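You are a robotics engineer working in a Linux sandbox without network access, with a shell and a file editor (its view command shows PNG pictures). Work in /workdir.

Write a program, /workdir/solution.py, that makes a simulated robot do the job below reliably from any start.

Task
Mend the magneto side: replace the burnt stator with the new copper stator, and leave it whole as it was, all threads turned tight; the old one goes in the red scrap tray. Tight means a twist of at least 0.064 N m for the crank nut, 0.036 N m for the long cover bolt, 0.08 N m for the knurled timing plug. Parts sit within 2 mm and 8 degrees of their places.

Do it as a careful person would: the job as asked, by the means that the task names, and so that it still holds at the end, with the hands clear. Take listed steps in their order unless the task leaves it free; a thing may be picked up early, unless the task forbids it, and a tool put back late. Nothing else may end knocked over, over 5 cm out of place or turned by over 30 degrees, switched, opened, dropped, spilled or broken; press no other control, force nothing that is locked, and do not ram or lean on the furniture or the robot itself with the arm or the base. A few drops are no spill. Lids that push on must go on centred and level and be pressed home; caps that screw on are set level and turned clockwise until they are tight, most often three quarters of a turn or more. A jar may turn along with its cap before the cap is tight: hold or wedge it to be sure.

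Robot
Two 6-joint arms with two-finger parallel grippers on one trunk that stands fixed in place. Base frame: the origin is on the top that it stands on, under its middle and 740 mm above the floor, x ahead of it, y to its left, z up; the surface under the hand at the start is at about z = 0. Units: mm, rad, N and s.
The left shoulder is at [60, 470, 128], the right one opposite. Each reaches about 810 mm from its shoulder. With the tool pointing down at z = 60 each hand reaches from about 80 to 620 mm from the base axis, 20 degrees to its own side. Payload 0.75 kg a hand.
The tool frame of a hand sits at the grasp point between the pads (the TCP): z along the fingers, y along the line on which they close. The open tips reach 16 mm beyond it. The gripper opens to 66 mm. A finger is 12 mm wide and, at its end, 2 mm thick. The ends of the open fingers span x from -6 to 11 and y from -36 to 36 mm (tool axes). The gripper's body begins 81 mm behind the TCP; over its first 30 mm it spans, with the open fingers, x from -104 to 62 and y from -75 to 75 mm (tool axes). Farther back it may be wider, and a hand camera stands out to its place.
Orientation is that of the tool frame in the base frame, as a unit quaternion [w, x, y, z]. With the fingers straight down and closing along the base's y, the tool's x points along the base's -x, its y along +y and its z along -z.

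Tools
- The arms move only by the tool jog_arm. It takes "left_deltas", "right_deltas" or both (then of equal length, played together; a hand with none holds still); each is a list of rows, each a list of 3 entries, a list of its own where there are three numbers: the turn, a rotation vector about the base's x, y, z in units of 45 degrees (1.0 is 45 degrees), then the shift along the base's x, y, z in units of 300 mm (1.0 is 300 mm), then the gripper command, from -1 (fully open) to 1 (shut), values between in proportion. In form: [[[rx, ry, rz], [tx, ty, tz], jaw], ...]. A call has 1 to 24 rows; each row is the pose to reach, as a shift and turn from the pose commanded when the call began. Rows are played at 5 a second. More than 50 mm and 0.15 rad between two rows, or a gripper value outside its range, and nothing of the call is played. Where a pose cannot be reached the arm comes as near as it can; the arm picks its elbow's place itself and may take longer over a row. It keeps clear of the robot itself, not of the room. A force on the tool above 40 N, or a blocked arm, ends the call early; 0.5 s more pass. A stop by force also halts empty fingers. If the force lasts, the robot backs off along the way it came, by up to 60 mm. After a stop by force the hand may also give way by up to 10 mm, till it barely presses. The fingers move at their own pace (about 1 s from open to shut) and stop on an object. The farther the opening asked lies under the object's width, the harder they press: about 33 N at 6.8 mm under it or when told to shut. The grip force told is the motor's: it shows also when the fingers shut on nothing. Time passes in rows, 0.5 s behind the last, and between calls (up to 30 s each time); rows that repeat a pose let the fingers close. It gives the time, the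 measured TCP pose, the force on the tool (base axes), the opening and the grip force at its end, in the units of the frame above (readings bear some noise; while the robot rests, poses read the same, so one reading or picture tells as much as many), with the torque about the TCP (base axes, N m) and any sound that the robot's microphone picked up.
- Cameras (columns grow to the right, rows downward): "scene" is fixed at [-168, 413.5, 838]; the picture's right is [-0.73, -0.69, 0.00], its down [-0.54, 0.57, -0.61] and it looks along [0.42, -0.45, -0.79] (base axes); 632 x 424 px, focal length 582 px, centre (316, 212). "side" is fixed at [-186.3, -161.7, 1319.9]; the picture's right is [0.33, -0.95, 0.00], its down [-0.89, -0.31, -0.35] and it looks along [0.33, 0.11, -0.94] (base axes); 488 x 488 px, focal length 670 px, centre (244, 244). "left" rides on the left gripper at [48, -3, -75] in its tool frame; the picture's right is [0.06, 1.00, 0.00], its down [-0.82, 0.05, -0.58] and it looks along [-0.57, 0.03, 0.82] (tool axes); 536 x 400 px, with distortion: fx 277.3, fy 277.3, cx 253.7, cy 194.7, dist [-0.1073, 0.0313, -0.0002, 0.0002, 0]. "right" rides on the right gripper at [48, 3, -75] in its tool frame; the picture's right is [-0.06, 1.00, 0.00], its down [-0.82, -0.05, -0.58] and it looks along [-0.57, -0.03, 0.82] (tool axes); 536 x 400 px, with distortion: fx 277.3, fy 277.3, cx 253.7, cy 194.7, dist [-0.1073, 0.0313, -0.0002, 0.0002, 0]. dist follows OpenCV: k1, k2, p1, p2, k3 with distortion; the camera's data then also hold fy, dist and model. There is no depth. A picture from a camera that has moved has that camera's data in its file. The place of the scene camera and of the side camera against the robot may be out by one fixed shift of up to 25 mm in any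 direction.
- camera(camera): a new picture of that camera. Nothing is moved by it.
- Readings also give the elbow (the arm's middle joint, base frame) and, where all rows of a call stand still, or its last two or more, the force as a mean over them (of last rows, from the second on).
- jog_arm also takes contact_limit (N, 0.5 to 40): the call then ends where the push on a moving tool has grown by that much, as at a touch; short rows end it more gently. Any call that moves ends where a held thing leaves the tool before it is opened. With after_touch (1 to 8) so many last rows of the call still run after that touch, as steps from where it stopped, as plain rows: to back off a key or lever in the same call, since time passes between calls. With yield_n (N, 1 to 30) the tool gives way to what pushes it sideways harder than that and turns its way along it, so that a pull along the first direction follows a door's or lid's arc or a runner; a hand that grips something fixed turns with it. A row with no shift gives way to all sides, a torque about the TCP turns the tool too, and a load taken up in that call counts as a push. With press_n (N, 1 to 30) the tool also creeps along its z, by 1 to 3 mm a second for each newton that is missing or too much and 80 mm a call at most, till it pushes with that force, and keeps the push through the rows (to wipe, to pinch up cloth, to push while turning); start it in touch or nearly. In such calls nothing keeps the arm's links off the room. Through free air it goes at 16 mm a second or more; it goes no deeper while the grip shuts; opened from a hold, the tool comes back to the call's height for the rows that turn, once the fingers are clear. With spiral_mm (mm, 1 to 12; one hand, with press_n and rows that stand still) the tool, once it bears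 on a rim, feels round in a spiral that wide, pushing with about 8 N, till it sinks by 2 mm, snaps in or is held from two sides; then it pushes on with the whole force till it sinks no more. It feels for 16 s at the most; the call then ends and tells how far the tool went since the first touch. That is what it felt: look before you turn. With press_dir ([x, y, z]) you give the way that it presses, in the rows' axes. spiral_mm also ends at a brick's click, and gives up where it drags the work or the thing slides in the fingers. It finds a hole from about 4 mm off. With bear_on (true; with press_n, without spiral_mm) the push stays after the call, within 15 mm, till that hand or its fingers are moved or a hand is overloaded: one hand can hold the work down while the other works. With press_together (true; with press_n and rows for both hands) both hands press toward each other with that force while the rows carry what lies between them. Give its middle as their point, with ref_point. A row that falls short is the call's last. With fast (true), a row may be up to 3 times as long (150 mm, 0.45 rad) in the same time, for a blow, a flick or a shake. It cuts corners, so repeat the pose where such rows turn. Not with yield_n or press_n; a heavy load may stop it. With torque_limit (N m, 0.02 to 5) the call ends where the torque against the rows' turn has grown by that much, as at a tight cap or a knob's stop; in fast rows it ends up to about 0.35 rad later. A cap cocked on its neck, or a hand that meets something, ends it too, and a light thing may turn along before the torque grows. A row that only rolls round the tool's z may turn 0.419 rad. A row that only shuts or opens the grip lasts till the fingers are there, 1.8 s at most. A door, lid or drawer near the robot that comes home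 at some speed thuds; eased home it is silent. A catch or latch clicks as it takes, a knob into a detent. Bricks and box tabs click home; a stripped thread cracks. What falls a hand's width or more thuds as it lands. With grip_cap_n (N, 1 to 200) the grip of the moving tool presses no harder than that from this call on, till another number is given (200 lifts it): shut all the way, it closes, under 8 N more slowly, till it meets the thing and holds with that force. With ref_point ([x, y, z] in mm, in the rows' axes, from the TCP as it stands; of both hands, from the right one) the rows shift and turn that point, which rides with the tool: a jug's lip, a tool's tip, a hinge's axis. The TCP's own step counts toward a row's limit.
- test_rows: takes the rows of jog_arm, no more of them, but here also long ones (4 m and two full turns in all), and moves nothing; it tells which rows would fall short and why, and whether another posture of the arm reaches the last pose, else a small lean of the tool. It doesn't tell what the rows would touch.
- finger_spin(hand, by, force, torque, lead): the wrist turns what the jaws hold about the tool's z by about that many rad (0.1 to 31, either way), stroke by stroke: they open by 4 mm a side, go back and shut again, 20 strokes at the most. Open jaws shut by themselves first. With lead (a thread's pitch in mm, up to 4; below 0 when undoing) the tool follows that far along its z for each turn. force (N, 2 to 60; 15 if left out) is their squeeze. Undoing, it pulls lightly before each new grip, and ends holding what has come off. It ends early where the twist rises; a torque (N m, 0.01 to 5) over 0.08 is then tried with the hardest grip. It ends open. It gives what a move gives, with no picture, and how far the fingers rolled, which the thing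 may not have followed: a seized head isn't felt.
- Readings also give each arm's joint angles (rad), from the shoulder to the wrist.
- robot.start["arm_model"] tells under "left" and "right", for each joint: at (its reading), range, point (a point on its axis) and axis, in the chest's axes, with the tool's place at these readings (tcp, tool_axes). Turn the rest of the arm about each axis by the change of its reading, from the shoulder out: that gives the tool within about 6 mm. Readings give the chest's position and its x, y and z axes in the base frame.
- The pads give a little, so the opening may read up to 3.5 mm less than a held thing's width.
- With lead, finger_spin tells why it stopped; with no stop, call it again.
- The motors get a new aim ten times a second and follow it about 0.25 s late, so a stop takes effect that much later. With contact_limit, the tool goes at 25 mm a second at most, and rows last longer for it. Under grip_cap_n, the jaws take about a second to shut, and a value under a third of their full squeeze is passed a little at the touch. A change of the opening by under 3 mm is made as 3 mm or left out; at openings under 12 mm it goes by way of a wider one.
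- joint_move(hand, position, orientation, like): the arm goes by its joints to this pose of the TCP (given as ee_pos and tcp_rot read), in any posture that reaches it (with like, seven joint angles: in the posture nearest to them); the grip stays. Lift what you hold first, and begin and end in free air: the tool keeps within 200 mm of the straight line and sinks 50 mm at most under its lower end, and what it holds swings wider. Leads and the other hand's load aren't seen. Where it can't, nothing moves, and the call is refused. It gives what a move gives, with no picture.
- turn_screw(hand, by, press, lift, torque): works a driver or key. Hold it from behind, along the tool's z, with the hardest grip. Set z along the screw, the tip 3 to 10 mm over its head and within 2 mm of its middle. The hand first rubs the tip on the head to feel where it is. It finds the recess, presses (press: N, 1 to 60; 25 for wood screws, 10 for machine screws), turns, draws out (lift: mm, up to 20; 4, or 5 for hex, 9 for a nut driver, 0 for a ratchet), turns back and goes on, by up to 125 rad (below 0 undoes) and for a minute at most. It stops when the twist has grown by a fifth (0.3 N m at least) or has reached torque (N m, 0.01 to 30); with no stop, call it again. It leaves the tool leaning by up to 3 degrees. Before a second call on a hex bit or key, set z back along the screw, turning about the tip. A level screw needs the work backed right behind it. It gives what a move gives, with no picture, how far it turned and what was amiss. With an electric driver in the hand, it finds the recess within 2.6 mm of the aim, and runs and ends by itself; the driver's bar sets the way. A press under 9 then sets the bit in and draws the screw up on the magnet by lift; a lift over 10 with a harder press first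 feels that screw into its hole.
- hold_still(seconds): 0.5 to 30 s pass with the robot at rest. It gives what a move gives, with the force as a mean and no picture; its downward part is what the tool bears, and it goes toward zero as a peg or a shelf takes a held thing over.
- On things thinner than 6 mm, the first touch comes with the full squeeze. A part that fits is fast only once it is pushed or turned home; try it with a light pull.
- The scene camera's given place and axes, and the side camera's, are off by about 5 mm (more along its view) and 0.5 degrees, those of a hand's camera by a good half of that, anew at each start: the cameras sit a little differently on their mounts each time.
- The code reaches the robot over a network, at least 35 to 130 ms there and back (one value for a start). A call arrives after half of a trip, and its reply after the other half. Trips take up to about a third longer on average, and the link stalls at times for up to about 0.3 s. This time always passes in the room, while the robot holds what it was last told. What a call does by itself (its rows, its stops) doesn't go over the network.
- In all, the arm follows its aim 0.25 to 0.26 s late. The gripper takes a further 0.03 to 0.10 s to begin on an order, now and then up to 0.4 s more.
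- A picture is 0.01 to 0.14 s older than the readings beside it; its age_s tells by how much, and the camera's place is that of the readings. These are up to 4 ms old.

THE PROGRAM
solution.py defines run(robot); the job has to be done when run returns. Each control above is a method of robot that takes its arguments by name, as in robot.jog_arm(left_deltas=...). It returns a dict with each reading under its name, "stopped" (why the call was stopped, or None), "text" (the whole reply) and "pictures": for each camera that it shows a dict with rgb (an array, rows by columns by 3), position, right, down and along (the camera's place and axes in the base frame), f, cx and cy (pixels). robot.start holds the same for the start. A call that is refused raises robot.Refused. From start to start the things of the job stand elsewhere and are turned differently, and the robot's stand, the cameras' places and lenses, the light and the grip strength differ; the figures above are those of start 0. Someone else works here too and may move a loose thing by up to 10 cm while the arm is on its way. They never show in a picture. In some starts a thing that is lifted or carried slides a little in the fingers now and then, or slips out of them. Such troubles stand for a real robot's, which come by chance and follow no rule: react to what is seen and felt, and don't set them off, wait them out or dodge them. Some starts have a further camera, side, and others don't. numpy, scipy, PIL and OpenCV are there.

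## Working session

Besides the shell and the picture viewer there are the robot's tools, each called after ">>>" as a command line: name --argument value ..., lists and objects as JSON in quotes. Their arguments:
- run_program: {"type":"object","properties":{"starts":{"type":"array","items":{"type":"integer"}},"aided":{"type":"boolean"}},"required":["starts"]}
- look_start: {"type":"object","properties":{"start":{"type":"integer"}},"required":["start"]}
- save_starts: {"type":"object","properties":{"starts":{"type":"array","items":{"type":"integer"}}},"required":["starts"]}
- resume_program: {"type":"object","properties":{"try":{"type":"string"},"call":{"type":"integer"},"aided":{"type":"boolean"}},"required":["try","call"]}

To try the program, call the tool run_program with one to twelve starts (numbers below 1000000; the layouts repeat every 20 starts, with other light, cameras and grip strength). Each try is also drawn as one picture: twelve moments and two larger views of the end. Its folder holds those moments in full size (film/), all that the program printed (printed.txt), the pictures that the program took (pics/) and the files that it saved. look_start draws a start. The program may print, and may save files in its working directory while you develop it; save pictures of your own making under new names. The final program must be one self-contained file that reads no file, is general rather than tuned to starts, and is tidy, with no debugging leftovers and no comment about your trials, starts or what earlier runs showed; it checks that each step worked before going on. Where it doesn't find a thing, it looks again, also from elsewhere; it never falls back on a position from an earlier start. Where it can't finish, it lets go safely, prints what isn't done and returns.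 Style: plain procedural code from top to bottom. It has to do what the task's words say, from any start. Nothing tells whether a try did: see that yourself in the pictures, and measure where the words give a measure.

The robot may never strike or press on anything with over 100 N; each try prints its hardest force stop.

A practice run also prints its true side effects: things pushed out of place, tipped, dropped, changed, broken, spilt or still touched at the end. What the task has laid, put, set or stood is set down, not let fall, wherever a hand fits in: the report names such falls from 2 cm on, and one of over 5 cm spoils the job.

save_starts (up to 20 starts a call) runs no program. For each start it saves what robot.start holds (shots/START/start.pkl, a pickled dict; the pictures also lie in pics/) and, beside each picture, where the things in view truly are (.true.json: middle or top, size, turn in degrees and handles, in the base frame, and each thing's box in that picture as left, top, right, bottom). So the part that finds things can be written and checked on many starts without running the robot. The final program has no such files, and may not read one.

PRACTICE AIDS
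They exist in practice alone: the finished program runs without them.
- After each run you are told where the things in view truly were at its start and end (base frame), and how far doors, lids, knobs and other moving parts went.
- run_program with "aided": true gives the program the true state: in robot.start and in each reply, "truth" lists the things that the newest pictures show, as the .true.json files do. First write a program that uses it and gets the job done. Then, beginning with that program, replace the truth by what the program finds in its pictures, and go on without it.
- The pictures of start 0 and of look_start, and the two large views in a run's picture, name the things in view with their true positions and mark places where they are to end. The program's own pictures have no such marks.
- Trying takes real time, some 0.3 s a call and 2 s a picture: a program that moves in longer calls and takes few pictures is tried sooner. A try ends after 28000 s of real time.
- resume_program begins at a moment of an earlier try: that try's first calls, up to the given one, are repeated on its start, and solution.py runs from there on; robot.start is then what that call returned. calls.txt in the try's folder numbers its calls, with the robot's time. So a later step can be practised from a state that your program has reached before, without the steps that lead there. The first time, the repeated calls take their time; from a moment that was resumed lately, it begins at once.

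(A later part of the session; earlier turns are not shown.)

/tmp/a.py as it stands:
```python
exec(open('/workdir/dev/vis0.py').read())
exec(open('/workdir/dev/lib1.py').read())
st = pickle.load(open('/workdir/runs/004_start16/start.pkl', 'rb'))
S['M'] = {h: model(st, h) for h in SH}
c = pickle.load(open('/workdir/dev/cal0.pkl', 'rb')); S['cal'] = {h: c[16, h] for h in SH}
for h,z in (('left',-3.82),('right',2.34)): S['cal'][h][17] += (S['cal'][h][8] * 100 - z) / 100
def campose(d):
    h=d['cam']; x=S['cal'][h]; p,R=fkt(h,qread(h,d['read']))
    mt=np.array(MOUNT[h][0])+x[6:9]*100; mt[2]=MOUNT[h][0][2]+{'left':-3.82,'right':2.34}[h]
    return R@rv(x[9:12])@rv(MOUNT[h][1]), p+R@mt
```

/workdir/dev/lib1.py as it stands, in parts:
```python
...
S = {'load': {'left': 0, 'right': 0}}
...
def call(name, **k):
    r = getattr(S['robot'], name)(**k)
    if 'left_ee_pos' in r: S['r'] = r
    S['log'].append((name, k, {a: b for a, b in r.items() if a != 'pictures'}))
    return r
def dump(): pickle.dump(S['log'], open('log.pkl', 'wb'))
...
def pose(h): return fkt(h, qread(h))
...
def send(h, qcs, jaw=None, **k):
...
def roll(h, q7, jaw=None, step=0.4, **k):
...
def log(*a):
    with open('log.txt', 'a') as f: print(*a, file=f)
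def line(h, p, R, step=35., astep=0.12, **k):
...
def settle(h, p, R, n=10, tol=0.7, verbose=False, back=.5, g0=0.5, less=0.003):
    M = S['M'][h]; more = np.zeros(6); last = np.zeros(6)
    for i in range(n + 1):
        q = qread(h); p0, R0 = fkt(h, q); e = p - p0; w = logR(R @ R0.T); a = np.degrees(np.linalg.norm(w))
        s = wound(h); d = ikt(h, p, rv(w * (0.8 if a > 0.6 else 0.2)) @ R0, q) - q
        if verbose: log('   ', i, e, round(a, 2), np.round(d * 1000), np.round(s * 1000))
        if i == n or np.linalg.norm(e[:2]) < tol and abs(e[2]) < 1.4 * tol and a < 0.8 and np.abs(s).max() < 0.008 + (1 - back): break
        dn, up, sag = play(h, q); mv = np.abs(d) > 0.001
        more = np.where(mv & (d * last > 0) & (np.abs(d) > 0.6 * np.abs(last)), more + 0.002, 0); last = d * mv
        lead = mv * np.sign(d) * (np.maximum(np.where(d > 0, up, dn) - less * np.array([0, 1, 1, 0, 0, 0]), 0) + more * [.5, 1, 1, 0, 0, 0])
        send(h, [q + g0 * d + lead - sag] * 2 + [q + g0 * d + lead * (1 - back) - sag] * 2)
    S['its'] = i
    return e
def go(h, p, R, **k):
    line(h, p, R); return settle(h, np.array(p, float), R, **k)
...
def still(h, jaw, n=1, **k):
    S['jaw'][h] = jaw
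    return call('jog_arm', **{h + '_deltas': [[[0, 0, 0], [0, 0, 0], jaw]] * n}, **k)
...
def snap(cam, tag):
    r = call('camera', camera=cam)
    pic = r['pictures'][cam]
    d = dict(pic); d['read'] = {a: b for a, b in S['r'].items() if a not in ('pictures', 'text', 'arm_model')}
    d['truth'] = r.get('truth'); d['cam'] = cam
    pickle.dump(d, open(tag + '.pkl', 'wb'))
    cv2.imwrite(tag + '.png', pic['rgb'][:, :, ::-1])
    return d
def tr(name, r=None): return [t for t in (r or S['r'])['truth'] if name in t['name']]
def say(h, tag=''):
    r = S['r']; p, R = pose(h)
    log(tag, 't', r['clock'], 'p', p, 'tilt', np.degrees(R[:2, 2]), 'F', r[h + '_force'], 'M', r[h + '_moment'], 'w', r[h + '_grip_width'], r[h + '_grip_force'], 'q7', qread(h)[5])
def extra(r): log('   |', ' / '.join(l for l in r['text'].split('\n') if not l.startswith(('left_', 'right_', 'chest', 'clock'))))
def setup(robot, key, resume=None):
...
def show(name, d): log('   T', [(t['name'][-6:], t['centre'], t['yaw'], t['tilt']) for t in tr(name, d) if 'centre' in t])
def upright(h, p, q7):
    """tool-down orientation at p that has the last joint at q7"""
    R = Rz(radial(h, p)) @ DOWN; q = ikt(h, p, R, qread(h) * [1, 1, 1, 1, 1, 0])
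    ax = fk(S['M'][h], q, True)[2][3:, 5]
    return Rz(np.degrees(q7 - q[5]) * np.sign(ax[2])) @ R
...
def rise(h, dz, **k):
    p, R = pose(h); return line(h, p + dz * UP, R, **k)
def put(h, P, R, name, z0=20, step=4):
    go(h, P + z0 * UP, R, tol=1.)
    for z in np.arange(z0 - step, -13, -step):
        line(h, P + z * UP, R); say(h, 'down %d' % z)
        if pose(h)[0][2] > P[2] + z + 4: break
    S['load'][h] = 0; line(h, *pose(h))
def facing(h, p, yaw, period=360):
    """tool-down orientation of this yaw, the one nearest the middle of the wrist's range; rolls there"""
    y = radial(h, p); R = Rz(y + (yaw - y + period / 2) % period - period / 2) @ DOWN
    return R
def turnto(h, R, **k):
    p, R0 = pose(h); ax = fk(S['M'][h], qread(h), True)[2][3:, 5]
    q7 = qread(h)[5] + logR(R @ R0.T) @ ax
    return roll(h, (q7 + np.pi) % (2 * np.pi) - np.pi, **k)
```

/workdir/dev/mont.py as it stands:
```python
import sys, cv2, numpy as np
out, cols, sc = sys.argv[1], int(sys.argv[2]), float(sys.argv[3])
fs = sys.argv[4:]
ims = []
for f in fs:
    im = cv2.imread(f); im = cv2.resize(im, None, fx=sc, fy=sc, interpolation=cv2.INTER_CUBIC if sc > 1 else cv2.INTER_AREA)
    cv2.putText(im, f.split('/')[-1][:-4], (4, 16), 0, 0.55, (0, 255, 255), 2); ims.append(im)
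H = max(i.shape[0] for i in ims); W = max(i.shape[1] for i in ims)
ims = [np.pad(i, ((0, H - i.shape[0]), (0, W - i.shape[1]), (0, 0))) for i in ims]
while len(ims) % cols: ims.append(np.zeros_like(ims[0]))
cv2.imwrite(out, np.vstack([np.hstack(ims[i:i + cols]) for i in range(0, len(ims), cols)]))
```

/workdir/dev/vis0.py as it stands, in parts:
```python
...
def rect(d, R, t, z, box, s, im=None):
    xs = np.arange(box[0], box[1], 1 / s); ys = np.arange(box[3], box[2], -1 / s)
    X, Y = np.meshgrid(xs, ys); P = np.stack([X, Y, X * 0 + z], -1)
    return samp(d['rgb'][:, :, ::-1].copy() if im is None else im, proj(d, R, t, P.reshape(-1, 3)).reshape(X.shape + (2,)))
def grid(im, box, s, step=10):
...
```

View /tmp/m.png

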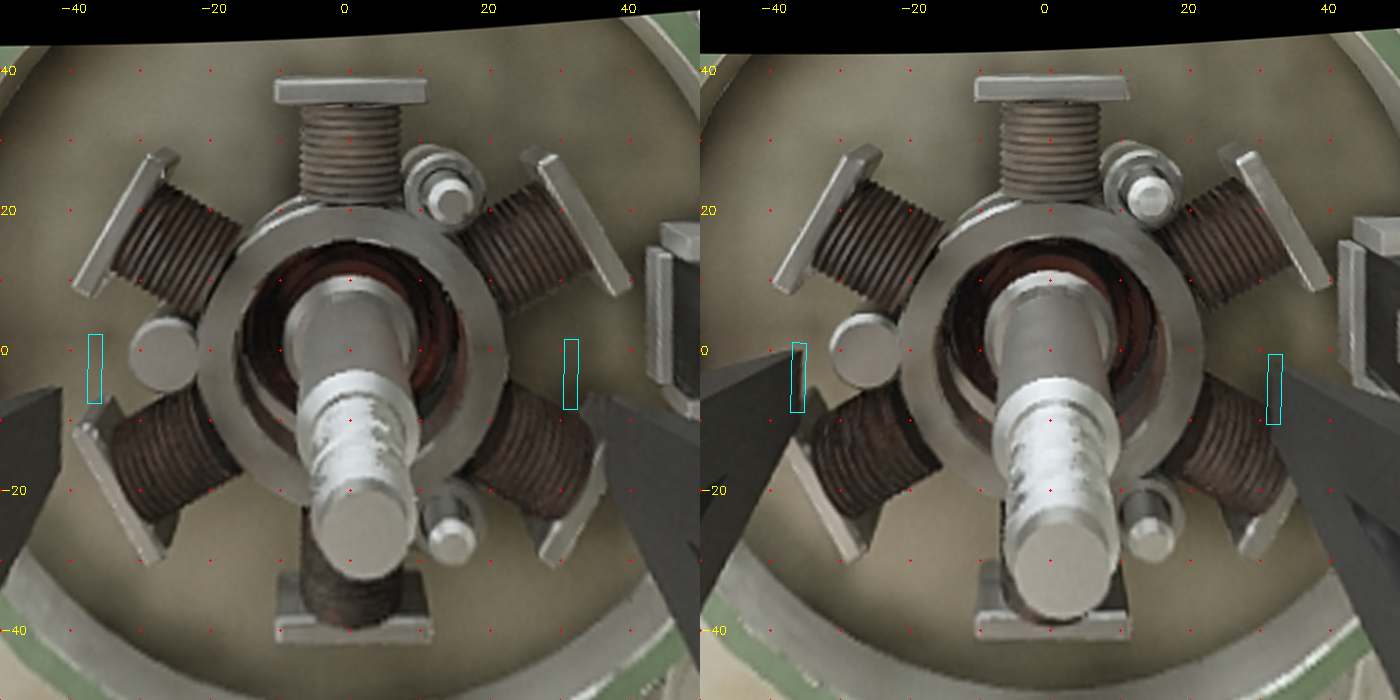

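>>> resume_program --try "018_start16" --call 504 --aided true

```text
start 16: the program ran to its end; ended at 792 s after 19 calls; force stops 0; side effects: none; picture: runs/020_start16/film.png
truly, at the start (base frame, mm): small sprocket middle [270.0, -72.0, 69.0], turned -90.0 degrees; domed magneto cover middle [244.0, 69.0, 94.0], turned -90.0 degrees; neutral switch middle [200.0, -65.0, 64.0], turned -90.0 degrees; copper stator middle [61.0, -233.0, 8.0], turned 158.0 degrees; sprocket collar middle [270.0, -72.0, 81.0], turned -90.0 degrees; long cover bolt middle [316.0, 22.0, 88.0], turned -90.0 degrees; long cover bolt middle [242.0, 140.0, 88.0], turned -90.0 degrees; long cover bolt middle [177.0, 18.0, 88.0], turned -90.0 degrees; knurled timing plug middle [245.0, 60.0, 130.0], turned -90.0 degrees; mag scrap top [210.0, 274.0, 4.0], turned -95.0 degrees; red scrap tray middle [210.0, 274.0, 11.0], turned -95.0 degrees; leaflet middle [513.0, -98.0, 133.0], turned -88.0 degrees
truly, at the end (base frame, mm): small flywheel middle [62.0, 186.0, 19.0], turned -82.0 degrees; thick washer middle [118.0, 191.0, 11.0], turned -85.0 degrees; small sprocket middle [270.0, -72.0, 69.0], turned -90.0 degrees; hollow dowel middle [309.0, 110.0, 60.0], turned -87.0 degrees; hollow dowel middle [175.0, 100.0, 60.0], turned -86.0 degrees; domed magneto cover middle [410.0, 317.0, 34.0], turned -90.0 degrees; oil seal middle [245.0, 60.0, 55.0], turned -90.0 degrees; oil seal middle [270.0, -72.0, 55.0], turned -90.0 degrees; neutral switch middle [200.0, -65.0, 64.0], turned -90.0 degrees; copper stator middle [61.0, -233.0, 8.0], turned 158.0 degrees; pick-up coil middle [303.0, 60.0, 64.0], turned -90.0 degrees; sprocket collar middle [270.0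, -72.0, 81.0], turned -90.0 degrees; crank nut middle [342.0, 188.0, 6.0], turned -17.0 degrees; long cover bolt middle [481.0, 271.0, 37.0], turned 92.0 degrees; long cover bolt middle [408.0, 388.0, 37.0], turned -27.0 degrees; long cover bolt middle [343.0, 266.0, 37.0], turned 67.0 degrees
```

```bash
cd /workdir && cat runs/020_start16/log.txt
```

```text
p0 771.0 [222.5  -7.5 154.8]
   T [('ywheel', [62.0, 186.0, 19.0], -82.0, 0)]
   T [('washer', [118.0, 191.0, 11.0], -85.0, 57)]
p1 773.5 [224.86 -11.19 151.05]
   T [('ywheel', [62.0, 186.0, 19.0], -82.0, 0)]
   T [('washer', [118.0, 191.0, 11.0], -85.0, 57)]
p2 775.1 [243.43  53.61 149.35]
   T [('ywheel', [62.0, 186.0, 19.0], -82.0, 0)]
   T [('washer', [118.0, 191.0, 11.0], -85.0, 57)]
p3 776.7 [242.05  53.53  98.77]
   T [('ywheel', [62.0, 186.0, 19.0], -82.0, 0)]
   T [('washer', [118.0, 191.0, 11.0], -85.0, 57)]
p4 791.4 [242.02  54.57 101.42]
   T [('ywheel', [62.0, 186.0, 19.0], -82.0, 0)]
   T [('washer', [118.0, 191.0, 11.0], -85.0, 57)]
```

```bash
cd /workdir && ls runs/018_start16/film runs/020_start16/film | tr '\n' ' '; diff <(head -504 runs/018_start16/calls.txt) <(head -504 runs/020_start16/calls.txt) | head -20; cat runs/020_start16/printed.txt | tail -5; python - <<'E'
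import cv2,numpy as np,glob
fs=sorted(glob.glob('/workdir/runs/018_start16/film/*'))[4:9]+sorted(glob.glob('/workdir/runs/020_start16/film/*'))[3:8]
ims=[]
for f in fs:
    im=cv2.imread(f); h,w=im.shape[:2]; im=cv2.resize(im[int(h*.1):int(h*.8),int(w*.2):int(w*.65)],(350,360)); cv2.putText(im,f[14:17]+f.split('/')[-1],(4,16),0,.5,(0,255,255),1); ims.append(im)
cv2.imwrite('/tmp/m.png',np.vstack([np.hstack(ims[:5]),np.hstack(ims[5:])]))
E
```

```text
runs/018_start16/film: 00_619s.png 01_619s.png 02_653s.png 03_653s.png 04_687s.png 05_687s.png 06_725s.png 07_725s.png 08_763s.png 09_763s.png 10_771s.png 11_771s.png  runs/020_start16/film: 00_770s.png 01_771s.png 02_771s.png 03_774s.png 04_774s.png 05_775s.png 06_775s.png 07_777s.png 08_777s.png 09_792s.png 10_792s.png 11_792s.png 
```

View /tmp/m.png

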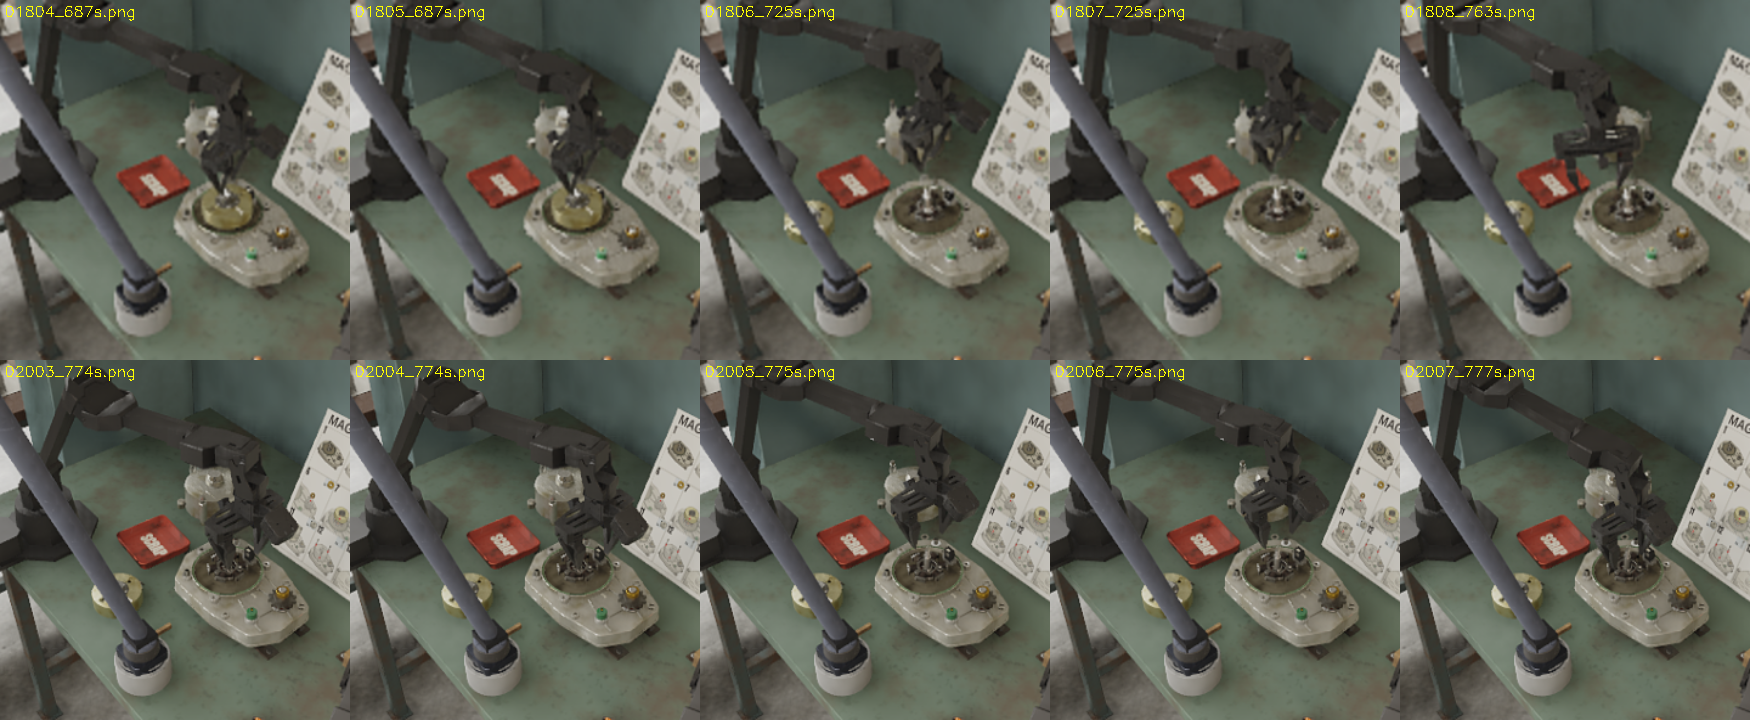

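```bash
cd /workdir && sed -n '433,470p' runs/018_start16/calls.txt | tr '\n' ';' && cat > /tmp/p.py <<'E'
def peek(tag):
    d = snap('scene', tag); log(tag, S['r']['clock'], pose('left')[0]); show('flyw', d); show('washer', d)
def run(robot):
    setup(robot, 16, ('018_start16', 433))
    L = pickle.load(open('/workdir/runs/018_start16/log.pkl', 'rb'))
    for i in range(433, 470):
        name, k, old = L[i]
        r = call(name, **k)
        if 'left_ee_pos' in r: log(i + 1, name, r['clock'], old['clock'], r['left_ee_pos'], old['left_ee_pos'], r['left_grip_width'], r['stopped'], [(t['centre'], t['yaw'], t['tilt']) for t in r['truth'] if 'flyw' in t['name'] or 'washer' in t['name']])
    peek('p')
    dump()
E
cat dev/lib1.py /tmp/p.py > solution.py
```

```text
433 690.4 s camera;434 691.5 s jog_arm;435 692.7 s jog_arm;436 692.9 s camera;437 694.2 s jog_arm;438 694.3 s camera;439 695.6 s jog_arm;440 695.7 s camera;441 697.2 s jog_arm;442 697.3 s camera;443 698.8 s jog_arm;444 698.9 s camera;445 700.6 s jog_arm;446 700.7 s camera;447 702.4 s jog_arm;448 702.5 s camera;449 705.2 s jog_arm;450 706.8 s jog_arm;451 708.0 s jog_arm;452 709.3 s jog_arm;453 710.6 s jog_arm;454 711.8 s jog_arm;455 713.1 s jog_arm;456 714.3 s jog_arm;457 715.6 s jog_arm;458 716.9 s jog_arm;459 718.5 s jog_arm;460 718.7 s camera;461 720.4 s jog_arm;462 720.5 s camera;463 722.2 s jog_arm;464 724.8 s jog_arm;465 727.7 s jog_arm;466 729.2 s jog_arm;467 730.6 s jog_arm;468 730.8 s camera;469 732.2 s jog_arm;470 733.6 s jog_arm;
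```

>>> resume_program --try "018_start16" --call 433 --aided true

```text
start 16: the program ran to its end; ended at 734 s after 38 calls; force stops 0; side effects: none; picture: runs/021_start16/film.png
truly, at the start (base frame, mm): small sprocket middle [270.0, -72.0, 69.0], turned -90.0 degrees; domed magneto cover middle [244.0, 69.0, 94.0], turned -90.0 degrees; neutral switch middle [200.0, -65.0, 64.0], turned -90.0 degrees; copper stator middle [61.0, -233.0, 8.0], turned 158.0 degrees; sprocket collar middle [270.0, -72.0, 81.0], turned -90.0 degrees; long cover bolt middle [316.0, 22.0, 88.0], turned -90.0 degrees; long cover bolt middle [242.0, 140.0, 88.0], turned -90.0 degrees; long cover bolt middle [177.0, 18.0, 88.0], turned -90.0 degrees; knurled timing plug middle [245.0, 60.0, 130.0], turned -90.0 degrees; mag scrap top [210.0, 274.0, 4.0], turned -95.0 degrees; red scrap tray middle [210.0, 274.0, 11.0], turned -95.0 degrees; leaflet middle [513.0, -98.0, 133.0], turned -88.0 degrees
truly, at the end (base frame, mm): small flywheel middle [70.0, 229.0, 19.0], turned -86.0 degrees; thick washer middle [70.0, 229.0, 40.0], turned -86.0 degrees; small sprocket middle [270.0, -72.0, 69.0], turned -90.0 degrees; hollow dowel middle [309.0, 110.0, 60.0], turned -87.0 degrees; hollow dowel middle [175.0, 100.0, 60.0], turned -86.0 degrees; domed magneto cover middle [410.0, 317.0, 34.0], turned -90.0 degrees; oil seal middle [245.0, 60.0, 55.0], turned -90.0 degrees; oil seal middle [270.0, -72.0, 55.0], turned -90.0 degrees; neutral switch middle [200.0, -65.0, 64.0], turned -90.0 degrees; copper stator middle [61.0, -233.0, 8.0], turned 158.0 degrees; pick-up coil middle [303.0, 60.0, 64.0], turned -90.0 degrees; sprocket collar middle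 [270.0, -72.0, 81.0], turned -90.0 degrees; crank nut middle [342.0, 188.0, 6.0], turned -17.0 degrees; long cover bolt middle [481.0, 271.0, 37.0], turned 92.0 degrees; long cover bolt middle [408.0, 388.0, 37.0], turned -27.0 degrees; long cover bolt middle [343.0, 266.0, 37.0], turned 67.0 degrees
```

```bash
cd /workdir && cat runs/021_start16/log.txt | cut -c1-220
```

```text
434 jog_arm 691.5 691.5 [244.5, 56.5, 101.4] [244.3, 56.6, 101.5] 27.9 None [([245.0, 60.0, 75.0], -90.0, 0), ([245.0, 60.0, 95.0], -90.0, 0)]
435 jog_arm 692.7 692.7 [244.9, 55.9, 106.1] [245.3, 55.7, 106.1] 27.9 None [([245.0, 60.0, 80.0], -88.0, 0), ([245.0, 60.0, 100.0], -88.0, 0)]
437 jog_arm 694.1 694.2 [244.7, 56.3, 106.4] [245.0, 56.0, 106.4] 27.6 None [([245.0, 60.0, 80.0], -86.0, 1), ([245.0, 60.0, 100.0], -87.0, 1)]
439 jog_arm 695.6 695.6 [245.3, 56.1, 113.7] [245.3, 55.8, 112.9] 27.6 None [([245.0, 60.0, 87.0], -86.0, 1), ([246.0, 60.0, 108.0], -87.0, 1)]
441 jog_arm 697.2 697.2 [245.2, 56.3, 122.6] [244.8, 56.0, 122.5] 27.6 None [([245.0, 60.0, 96.0], -86.0, 1), ([245.0, 60.0, 117.0], -87.0, 1)]
443 jog_arm 698.8 698.8 [244.9, 56.8, 137.8] [245.0, 57.0, 137.9] 27.6 None [([245.0, 61.0, 111.0], -86.0, 1), ([245.0, 61.0, 132.0], -86.0, 1)]
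445 jog_arm 700.5 700.6 [244.7, 56.4, 158.5] [245.1, 56.8, 157.9] 27.6 None [([245.0, 60.0, 132.0], -86.0, 0), ([245.0, 60.0, 153.0], -86.0, 0)]
447 jog_arm 702.4 702.4 [245.4, 55.9, 179.8] [246.0, 54.6, 179.0] 27.6 None [([245.0, 60.0, 153.0], -86.0, 0), ([246.0, 60.0, 174.0], -86.0, 0)]
449 jog_arm 705.1 705.2 [71.0, 223.3, 180.5] [71.0, 223.5, 180.6] 27.6 None [([71.0, 228.0, 153.0], -86.0, 0), ([71.0, 228.0, 174.0], -86.0, 0)]
450 jog_arm 706.8 706.8 [69.4, 225.9, 90.4] [69.6, 225.5, 90.7] 27.6 None [([70.0, 231.0, 64.0], -86.0, 0), ([70.0, 230.0, 84.0], -86.0, 0)]
451 jog_arm 708.0 708.0 [69.2, 226.4, 62.8] [69.2, 226.0, 62.9] 27.6 None [([70.0, 231.0, 36.0], -86.0, 0), ([70.0, 231.0, 56.0], -86.0, 0)]
452 jog_arm 709.3 709.3 [69.9, 226.1, 59.5] [69.4, 226.4, 59.4] 27.6 None [([70.0, 231.0, 33.0], -86.0, 0), ([71.0, 231.0, 53.0], -86.0, 0)]
453 jog_arm 710.5 710.6 [69.8, 226.0, 55.7] [70.1, 226.4, 55.8] 27.6 None [([71.0, 231.0, 29.0], -86.0, 0), ([71.0, 231.0, 49.0], -86.0, 0)]
454 jog_arm 711.8 711.8 [69.4, 225.9, 52.5] [70.0, 225.8, 52.1] 27.6 None [([70.0, 231.0, 26.0], -86.0, 0), ([70.0, 230.0, 46.0], -86.0, 0)]
455 jog_arm 713.1 713.1 [69.0, 226.6, 47.0] [69.9, 226.3, 47.2] 27.6 None [([70.0, 231.0, 20.0], -86.0, 0), ([70.0, 231.0, 41.0], -86.0, 0)]
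456 jog_arm 714.3 714.3 [68.9, 226.0, 45.9] [69.6, 225.6, 45.9] 27.6 None [([70.0, 230.0, 19.0], -86.0, 0), ([70.0, 230.0, 40.0], -86.0, 0)]
457 jog_arm 715.6 715.6 [69.0, 224.8, 45.3] [69.7, 224.3, 45.0] 27.4 None [([70.0, 229.0, 19.0], -86.0, 0), ([70.0, 229.0, 40.0], -86.0, 0)]
458 jog_arm 716.9 716.9 [69.0, 224.8, 45.3] [69.8, 224.3, 45.0] 27.4 None [([70.0, 229.0, 19.0], -86.0, 0), ([70.0, 229.0, 39.0], -86.0, 0)]
459 jog_arm 718.9 718.5 [69.0, 224.8, 45.3] [69.8, 224.3, 45.0] 44.5 None [([70.0, 229.0, 19.0], -86.0, 0), ([70.0, 229.0, 40.0], -86.0, 0)]
461 jog_arm 720.5 720.4 [69.9, 222.2, 84.7] [69.8, 221.6, 85.6] 44.5 None [([70.0, 229.0, 19.0], -86.0, 0), ([70.0, 229.0, 40.0], -86.0, 0)]
463 jog_arm 722.4 722.2 [70.3, 226.4, 181.2] [69.6, 226.8, 182.3] 44.5 None [([70.0, 229.0, 19.0], -86.0, 0), ([70.0, 229.0, 40.0], -86.0, 0)]
464 jog_arm 725.0 724.8 [246.1, 57.1, 180.8] [245.5, 56.2, 180.4] 44.5 None [([70.0, 229.0, 19.0], -86.0, 0), ([70.0, 229.0, 40.0], -86.0, 0)]
465 jog_arm 727.9 727.7 [244.8, 56.5, 181.1] [245.7, 56.0, 180.5] 66.0 None [([70.0, 229.0, 19.0], -86.0, 0), ([70.0, 229.0, 40.0], -86.0, 0)]
466 jog_arm 729.4 729.2 [245.0, 57.2, 141.4] [245.1, 56.8, 140.4] 66.0 None [([70.0, 229.0, 19.0], -86.0, 0), ([70.0, 229.0, 40.0], -86.0, 0)]
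467 jog_arm 730.7 730.6 [245.0, 57.0, 137.0] [245.0, 56.9, 136.4] 66.0 None [([70.0, 229.0, 19.0], -86.0, 0), ([70.0, 229.0, 40.0], -86.0, 0)]
469 jog_arm 732.3 732.2 [309.1, 29.2, 140.0] [309.4, 29.1, 140.0] 66.0 None [([70.0, 229.0, 19.0], -86.0, 0), ([70.0, 229.0, 40.0], -86.0, 0)]
470 jog_arm 733.7 733.6 [308.4, 27.8, 104.1] [308.9, 28.3, 104.9] 66.0 None [([70.0, 229.0, 19.0], -86.0, 0), ([70.0, 229.0, 40.0], -86.0, 0)]
p 733.7 [308.93  31.36 103.56]
   T [('ywheel', [70.0, 229.0, 19.0], -86.0, 0)]
   T [('washer', [70.0, 229.0, 40.0], -86.0, 0)]
```

```bash
cd /workdir && python - <<'E'
s=open('dev/lib1.py').read()
s=s.replace("""        send(h, [q + g0 * d + lead - sag] * 2 + [q + g0 * d + lead * (1 - back) - sag] * 2)""",
"""        send(h, [q + g0 * d + lead - sag + bias] * 2 + [q + g0 * d + lead * (1 - back) - sag + bias] * 2)
        bias += np.clip(0.25 * d * [0, 0, 0, 1, 1, 1], -.004, .004)""").replace("more = np.zeros(6); last = np.zeros(6)","more = np.zeros(6); last = np.zeros(6); bias = np.zeros(6)")
open('dev/lib1.py','w').write(s)
import pickle
# the replayed calls carry no commanded joints: take them from the try they were copied from
A=pickle.load(open('runs/021_start16/log.pkl','rb')); B=pickle.load(open('runs/018_start16/log.pkl','rb'))
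for i in range(433,470):
    if 'qc' in B[i][2]: A[i][2]['qc']=B[i][2]['qc']
pickle.dump(A,open('runs/021_start16/log.pkl','wb')); print(len(A))
E
cat > /tmp/p.py <<'E'
def run(robot):
    setup(robot, 16, ('021_start16', 471)); E = np.array([245, 60, 0.]); h = 'left'
    rise(h, 50)
    R = facing(h, E, 90, 180); turnto(h, R, jaw=-1); off = np.array([-4.3, 0, 0]) - 3.2 * R[:, 0]; G = E + off
    line(h, G + 150 * UP, R); go(h, G + 100 * UP, R, verbose=True); snap(h, 'a0'); go(h, G + 79 * UP, R, verbose=True); say(h); snap(h, 'a1')
    still(h, 1., 1, grip_cap_n=200); say(h); d = snap(h, 'a2'); show('burnt', d); S['load'][h] = 1
    assert S['r']['left_grip_width'] > 40
    for z in (84, 90, 100, 120, 150):
        r = line(h, G + z * UP, R, step=10); say(h, 'lift'); extra(r); d = snap(h, 'd%d' % z); show('burnt', d)
    P = np.array([210, 274, 0.]) + off
    line(h, P + 150 * UP, R); line(h, P + 70 * UP, R); put(h, P + 24.5 * UP, R, 'stator', 16)
    still(h, -1); d = snap(h, 'e'); show('burnt', d); line(h, P + 150 * UP, R); snap(h, 'e2')
    k = 0
    for q7 in (-1.2, 0, 1.2):
        R = upright(h, E + 130 * UP, q7)
        if k == 0: line(h, E + 150 * UP, upright(h, E + 130 * UP, 0))
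        roll(h, q7, jaw=-1)
        for dd, z in ((0, 135), (70, 105)):
            P = E + R[:, 0] * dd
            line(h, P + 140 * UP, R); go(h, P + z * UP, R, tol=1.5); d = snap(h, 'i%d' % k); k += 1
        rise(h, 50)
    roll(h, 0); P = np.array([250, 330, 250.]); line(h, P, upright(h, P, 0))
    h = 'right'; N = np.array([61, -233, 0.]); k = 0
    R = upright(h, N + 150 * UP, 0); turnto(h, upright(h, pose(h)[0], 0)); line(h, N + 200 * UP, R)
    for q7 in (-1.5, 0, 1.5):
        R = upright(h, N + 130 * UP, q7); roll(h, q7, jaw=-1)
        for dd, z in ((0, 120), (0, 60), (50, 50)):
            P = N + R[:, 0] * dd
            go(h, P + z * UP, R, tol=1.5); d = snap(h, 'n%d' % k); k += 1
        rise(h, 70)
    show('copper', d); log(len(S['log']))
    dump()
E
cat dev/lib1.py /tmp/p.py > solution.py
```

```text
471
```

>>> resume_program --try "021_start16" --call 471 --aided true

```text
start 16: the program ran to its end; ended at 872 s after 111 calls; force stops 0; side effects: none; picture: runs/022_start16/film.png
truly, at the start (base frame, mm): small sprocket middle [270.0, -72.0, 69.0], turned -90.0 degrees; domed magneto cover middle [244.0, 69.0, 94.0], turned -90.0 degrees; neutral switch middle [200.0, -65.0, 64.0], turned -90.0 degrees; copper stator middle [61.0, -233.0, 8.0], turned 158.0 degrees; sprocket collar middle [270.0, -72.0, 81.0], turned -90.0 degrees; long cover bolt middle [316.0, 22.0, 88.0], turned -90.0 degrees; long cover bolt middle [242.0, 140.0, 88.0], turned -90.0 degrees; long cover bolt middle [177.0, 18.0, 88.0], turned -90.0 degrees; knurled timing plug middle [245.0, 60.0, 130.0], turned -90.0 degrees; mag scrap top [210.0, 274.0, 4.0], turned -95.0 degrees; red scrap tray middle [210.0, 274.0, 11.0], turned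 -95.0 degrees; leaflet middle [513.0, -98.0, 133.0], turned -88.0 degrees
truly, at the end (base frame, mm): small flywheel middle [70.0, 229.0, 19.0], turned -86.0 degrees; small sprocket middle [270.0, -72.0, 69.0], turned -90.0 degrees; hollow dowel middle [309.0, 110.0, 60.0], turned -87.0 degrees; hollow dowel middle [175.0, 100.0, 60.0], turned -86.0 degrees; domed magneto cover middle [410.0, 317.0, 34.0], turned -90.0 degrees; oil seal middle [245.0, 60.0, 55.0], turned -90.0 degrees; oil seal middle [270.0, -72.0, 55.0], turned -90.0 degrees; neutral switch middle [200.0, -65.0, 64.0], turned -90.0 degrees; copper stator middle [61.0, -233.0, 8.0], turned 158.0 degrees; pick-up coil middle [303.0, 60.0, 64.0], turned -90.0 degrees; sprocket collar middle [270.0, -72.0, 81.0], turned -90.0 degrees; crank nut middle [342.0, 188.0, 6.0], turned -17.0 degrees; long cover bolt middle [481.0, 271.0, 37.0], turned 92.0 degrees; long cover bolt middle [408.0, 388.0, 37.0], turned -27.0 degrees; long cover bolt middle [343.0, 266.0, 37.0], turned 67.0 degrees; knurled timing plug middle [411.0, 309.0, 70.0], turned -90.0 degrees
```

```bash
cd /workdir && cat runs/022_start16/log.txt | cut -c1-200 | grep -v 'allow a turn[^/]*$' && python dev/mont.py /tmp/m2.png 3 1.1 runs/022_start16/{a2,e2,i2,i3,n3,n5}.png
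```

```text
    0 [-0.46 -2.03  0.32] 0.1 [ 3.  5. -9.  0.  4.  3.] [ 1.  9. -4.  1.  1.  3.]
    1 [-0.58 -1.77  0.03] 0.06 [ 3.  4. -7.  0.  3.  3.] [ 2.  6. -6.  0.  2.  1.]
    2 [-0.85 -1.14 -0.22] 0.06 [ 3.  2. -3.  0.  1.  3.] [ 3.  5. -3.  0.  1.  2.]
    3 [-0.89 -1.06 -0.51] 0.06 [ 3.  2. -2.  0. -0.  3.] [ 3.  5. -3.  0.  1.  3.]
    4 [ 0.55  0.18 -1.08] 0.18 [-1.  1.  2.  0. -3. -1.] [-0.  6. -3.  0.  1.  1.]
    5 [ 0.54  0.2  -0.51] 0.21 [-1.  1.  0.  0. -1. -1.] [-2.  4.  1.  0.  3.  2.]
    0 [-0.22  1.03 -0.  ] 0.24 [-1. -3.  5.  1. -2. -0.] [-3.  1.  9.  2. -3.  1.]
    1 [-0.24  0.59 -0.  ] 0.32 [-0. -2.  4.  1. -2.  0.] [-0. -8.  5.  1. -4. -0.]
 t 750.2 p [240.94  56.21  79.  ] tilt [0.12 0.21] F [-2.0, 3.3, -2.7] M [-0.14, 0.04, 0.03] w 66.0 0.0 q7 -0.394
 t 756.1 p [242.64  56.84  79.91] tilt [0.17 0.1 ] F [2.1, -1.1, -1.0] M [0.17, -0.11, 0.11] w 56.4 32.5 q7 -0.379
   T []
lift t 757.5 p [242.52  56.65  83.59] tilt [ 0.16 -0.02] F [0.2, 1.7, -6.2] M [-0.35, -0.05, 0.08] w 56.3 33.1 q7 -0.391
   | left joints allow a turn about the tool's z of: [2.618, -3.316] / heard: pop
   T []
lift t 758.9 p [242.62  56.89  88.53] tilt [0.15 0.16] F [1.6, -4.2, -6.7] M [-0.29, -0.1, 0.0] w 56.3 32.7 q7 -0.393
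   T []
lift t 760.5 p [241.37  57.05  99.28] tilt [0.1  0.14] F [-1.6, 3.9, -7.4] M [-0.33, -0.07, -0.03] w 56.3 32.6 q7 -0.391
   T []
lift t 762.3 p [241.59  56.55 119.6 ] tilt [ 0.17 -0.02] F [2.0, -4.5, -5.0] M [-0.16, -0.01, 0.02] w 56.3 32.9 q7 -0.393
   T []
lift t 764.3 p [241.33  57.19 148.37] tilt [0.01 0.35] F [-0.3, 1.5, -8.3] M [-0.35, -0.12, 0.02] w 56.3 33.0 q7 -0.393
   T []
down 12 t 784.2 p [206.26 271.44  36.45] tilt [-0.11  0.18] F [1.4, -1.8, 0.0] M [0.31, 0.17, -0.02] w 56.2 32.8 q7 -0.613
down 8 t 785.5 p [207.48 270.25  33.52] tilt [ 0.13 -0.01] F [0.9, -2.7, 1.1] M [0.29, 0.14, 0.0] w 56.2 32.9 q7 -0.611
down 4 t 786.7 p [206.65 270.12  30.3 ] tilt [ 0.33 -0.29] F [-1.6, 2.3, 0.6] M [-0.24, -0.07, 0.04] w 56.2 33.1 q7 -0.606
down 0 t 788.0 p [206.41 269.94  25.89] tilt [ 0.06 -0.06] F [1.8, -5.3, 0.9] M [0.28, 0.11, -0.07] w 56.2 33.0 q7 -0.607
down -4 t 789.2 p [206.46 269.51  24.81] tilt [ 0.36 -0.34] F [-5.3, 6.3, 14.1] M [-0.23, -0.32, 0.09] w 56.2 32.7 q7 -0.602
   T [('stator', [210.0, 273.0, 12.0], -91.0, 0)]
   T [('stator', [61.0, -233.0, 8.0], 158.0, 0)]
582
```

View /tmp/m2.png

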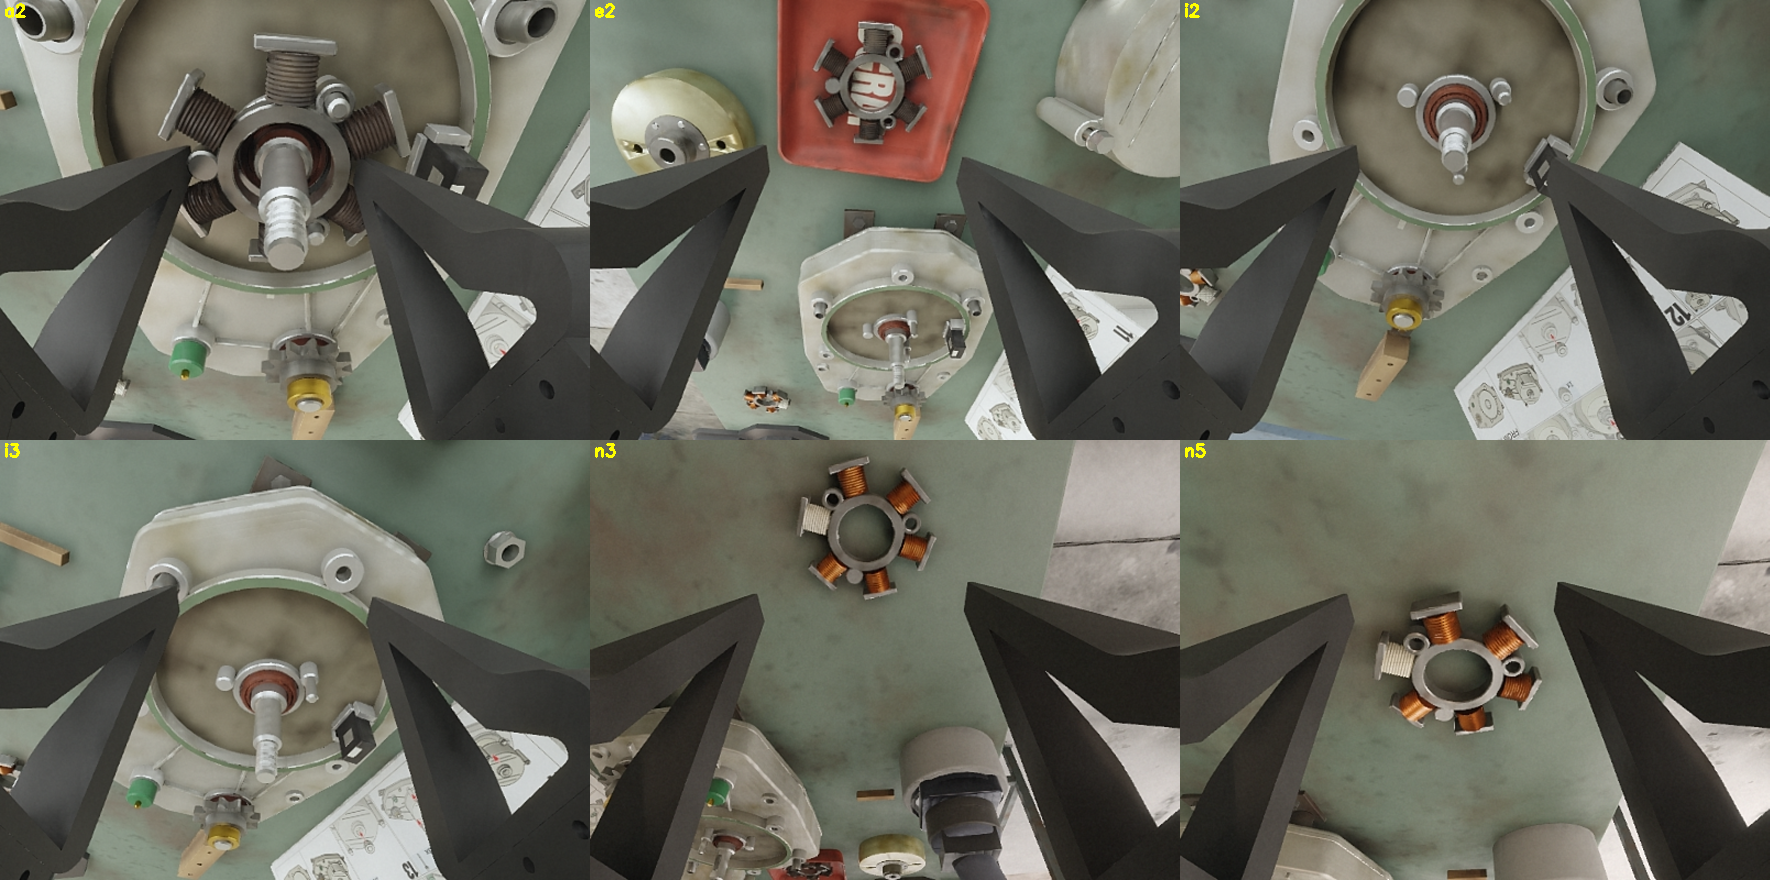

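```bash
cd /workdir && cat > /tmp/b.py <<'E'
exec(open('/tmp/a.py').read())
ims=[]
for k,z,o in (('i0',61,(245,60)),('i2',61,(245,60)),('i3',61,(245,60)),('n1',11,(61,-233)),('n4',11,(61,-233)),('n6',11,(61,-233))):
    d=pickle.load(open('runs/022_start16/%s.pkl'%k,'rb')); R,t=campose(d); box=(-50,50,-50,50)
    ims.append(grid(rect(d,R,t-[*o,0],z,box,5.5),box,5.5))
cv2.imwrite('/tmp/m.png',np.vstack([np.hstack(ims[:3]),np.hstack(ims[3:])]))
E
python /tmp/b.py
```

```text
(no output)
```

View /tmp/m.png

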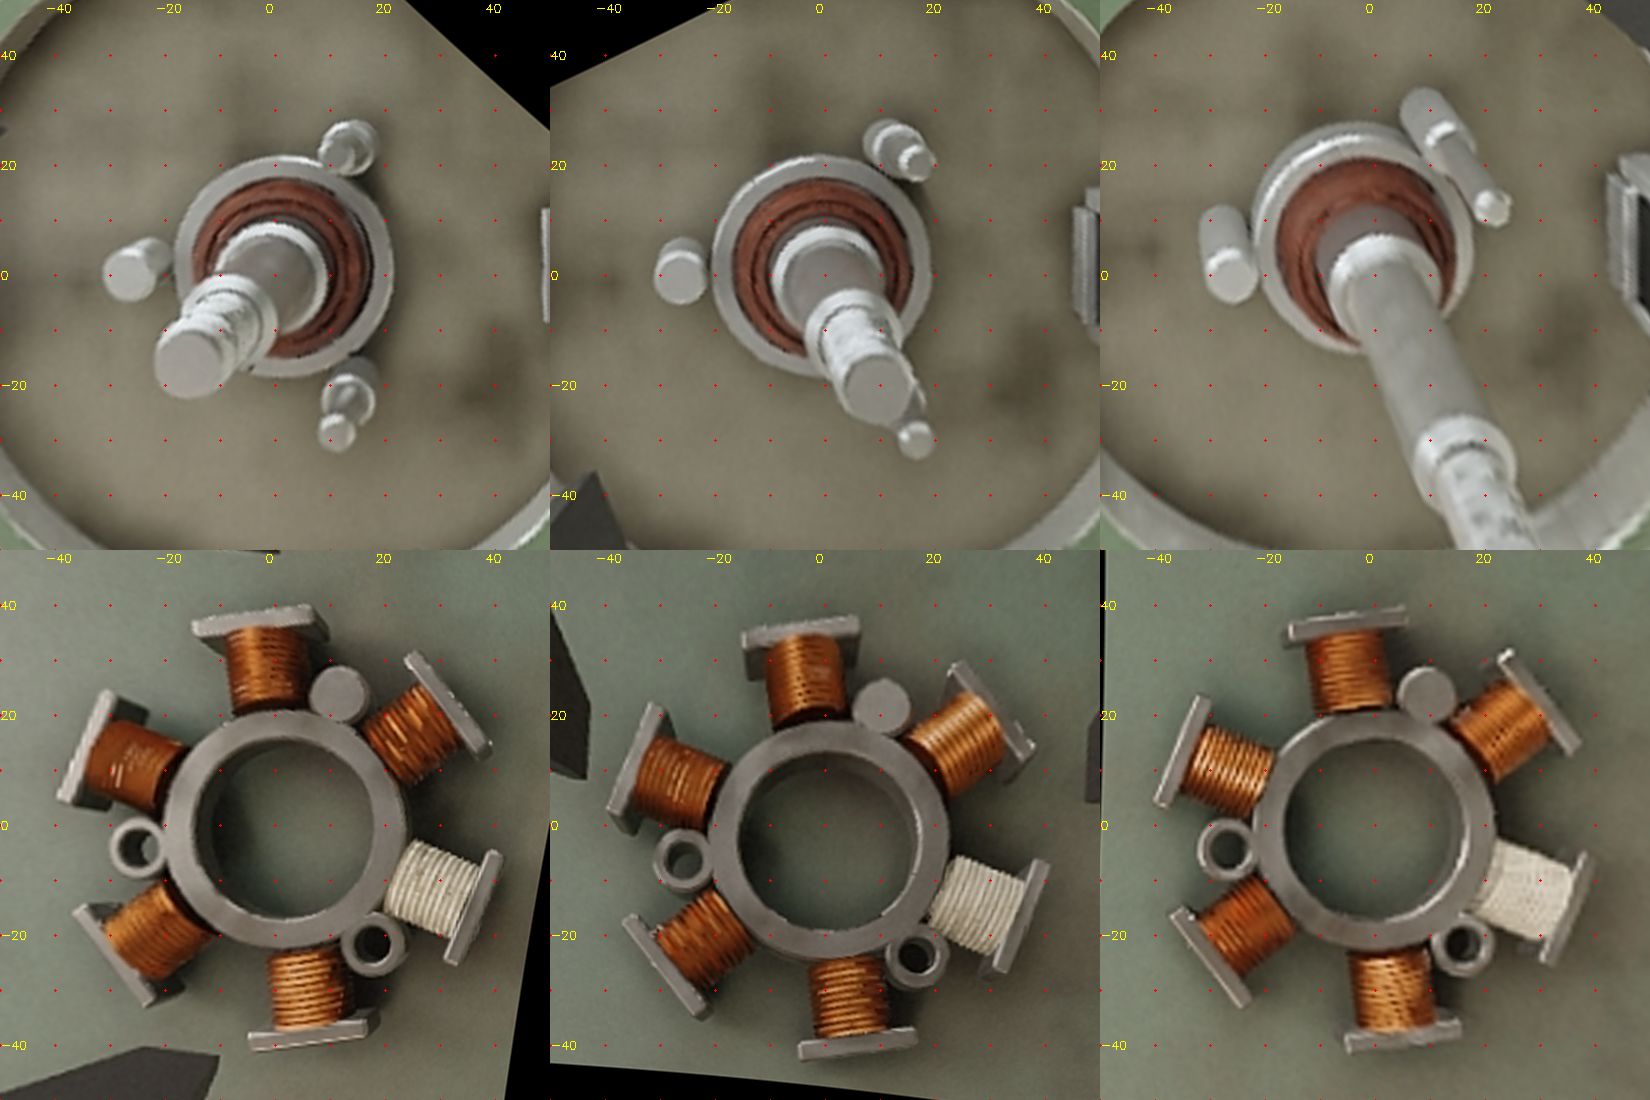

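```bash
cd /workdir && cat >> dev/lib1.py <<'E'
def heard(r):
    return [l for l in r['text'].split('\n') if 'heard' in l]
def push(h, P, R, zs, name):
    for z in zs:
        r = line(h, P + z * UP, R); say(h, 'push %d %s' % (z, heard(r)))
        log('     ', [(t['centre'], t['yaw'], t['tilt']) for t in tr(name)])
E
cat > /tmp/p.py <<'E'
def run(robot):
    setup(robot, 16, ('022_start16', 582)); E = np.array([245, 60, 0.]); h = 'right'; N = np.array([61, -234, 0.])
    R = facing(h, N, 68 - 90); turnto(h, R, jaw=-1); G = N + 2.7 * R[:, 1] - 3.2 * R[:, 0]
    line(h, G + 100 * UP, R); go(h, G + 42 * UP, R); snap(h, 'a0'); go(h, G + 20.5 * UP, R); say(h); snap(h, 'a1')
    still(h, 1., 1, grip_cap_n=200); say(h); d = snap(h, 'a2'); show('copper', d); S['load'][h] = 1
    assert S['r']['right_grip_width'] > 40
    line(h, G + 145 * UP, R); d = snap(h, 'a3'); show('copper', d); say(h)
    R = facing(h, E, 90); G = E + 2.7 * R[:, 1] - 3.2 * R[:, 0]
    line(h, G + 145 * UP, R); go(h, G + 138 * UP, R); d = snap(h, 'b0'); show('copper', d); say(h)
    go(h, G + 98 * UP, R); d = snap(h, 'b1'); show('copper', d); say(h); log(len(S['log']))
    push(h, G, R, (93, 89, 85, 81, 77, 73, 69, 65), 'copper'); d = snap(h, 'b2')
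    S['load'][h] = 0; line(h, *pose(h)); r = still(h, -1); log(heard(r)); rise(h, 60); d = snap(h, 'b3'); show('copper', d)
    log(len(S['log']))
    dump()
E
cat dev/lib1.py /tmp/p.py > solution.py
```

```text
(no output)
```

>>> resume_program --try "022_start16" --call 582 --aided true

```text
start 16: the program ran to its end; ended at 935 s after 47 calls; force stops 0; side effects: none; picture: runs/023_start16/film.png
truly, at the start (base frame, mm): small sprocket middle [270.0, -72.0, 69.0], turned -90.0 degrees; domed magneto cover middle [244.0, 69.0, 94.0], turned -90.0 degrees; neutral switch middle [200.0, -65.0, 64.0], turned -90.0 degrees; copper stator middle [61.0, -233.0, 8.0], turned 158.0 degrees; sprocket collar middle [270.0, -72.0, 81.0], turned -90.0 degrees; long cover bolt middle [316.0, 22.0, 88.0], turned -90.0 degrees; long cover bolt middle [242.0, 140.0, 88.0], turned -90.0 degrees; long cover bolt middle [177.0, 18.0, 88.0], turned -90.0 degrees; knurled timing plug middle [245.0, 60.0, 130.0], turned -90.0 degrees; mag scrap top [210.0, 274.0, 4.0], turned -95.0 degrees; red scrap tray middle [210.0, 274.0, 11.0], turned -95.0 degrees; leaflet middle [513.0, -98.0, 133.0], turned -88.0 degrees
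truly, at the end (base frame, mm): small flywheel middle [70.0, 229.0, 19.0], turned -86.0 degrees; thick washer middle [70.0, 229.0, 40.0], turned -86.0 degrees; small sprocket middle [270.0, -72.0, 69.0], turned -90.0 degrees; hollow dowel middle [309.0, 110.0, 60.0], turned -87.0 degrees; hollow dowel middle [175.0, 100.0, 60.0], turned -86.0 degrees; domed magneto cover middle [410.0, 317.0, 34.0], turned -90.0 degrees; oil seal middle [245.0, 60.0, 55.0], turned -90.0 degrees; oil seal middle [270.0, -72.0, 55.0], turned -90.0 degrees; neutral switch middle [200.0, -65.0, 64.0], turned -90.0 degrees; copper stator middle [245.0, 60.0, 67.0], turned -91.0 degrees; pick-up coil middle [303.0, 60.0, 64.0], turned -90.0 degrees; sprocket collar middle [270.0, -72.0, 81.0], turned -90.0 degrees; crank nut middle [342.0, 188.0, 6.0], turned -17.0 degrees; long cover bolt middle [481.0, 271.0, 37.0], turned 92.0 degrees; long cover bolt middle [408.0, 388.0, 37.0], turned -27.0 degrees; long cover bolt middle [343.0, 266.0, 37.0], turned 67.0 degrees
```

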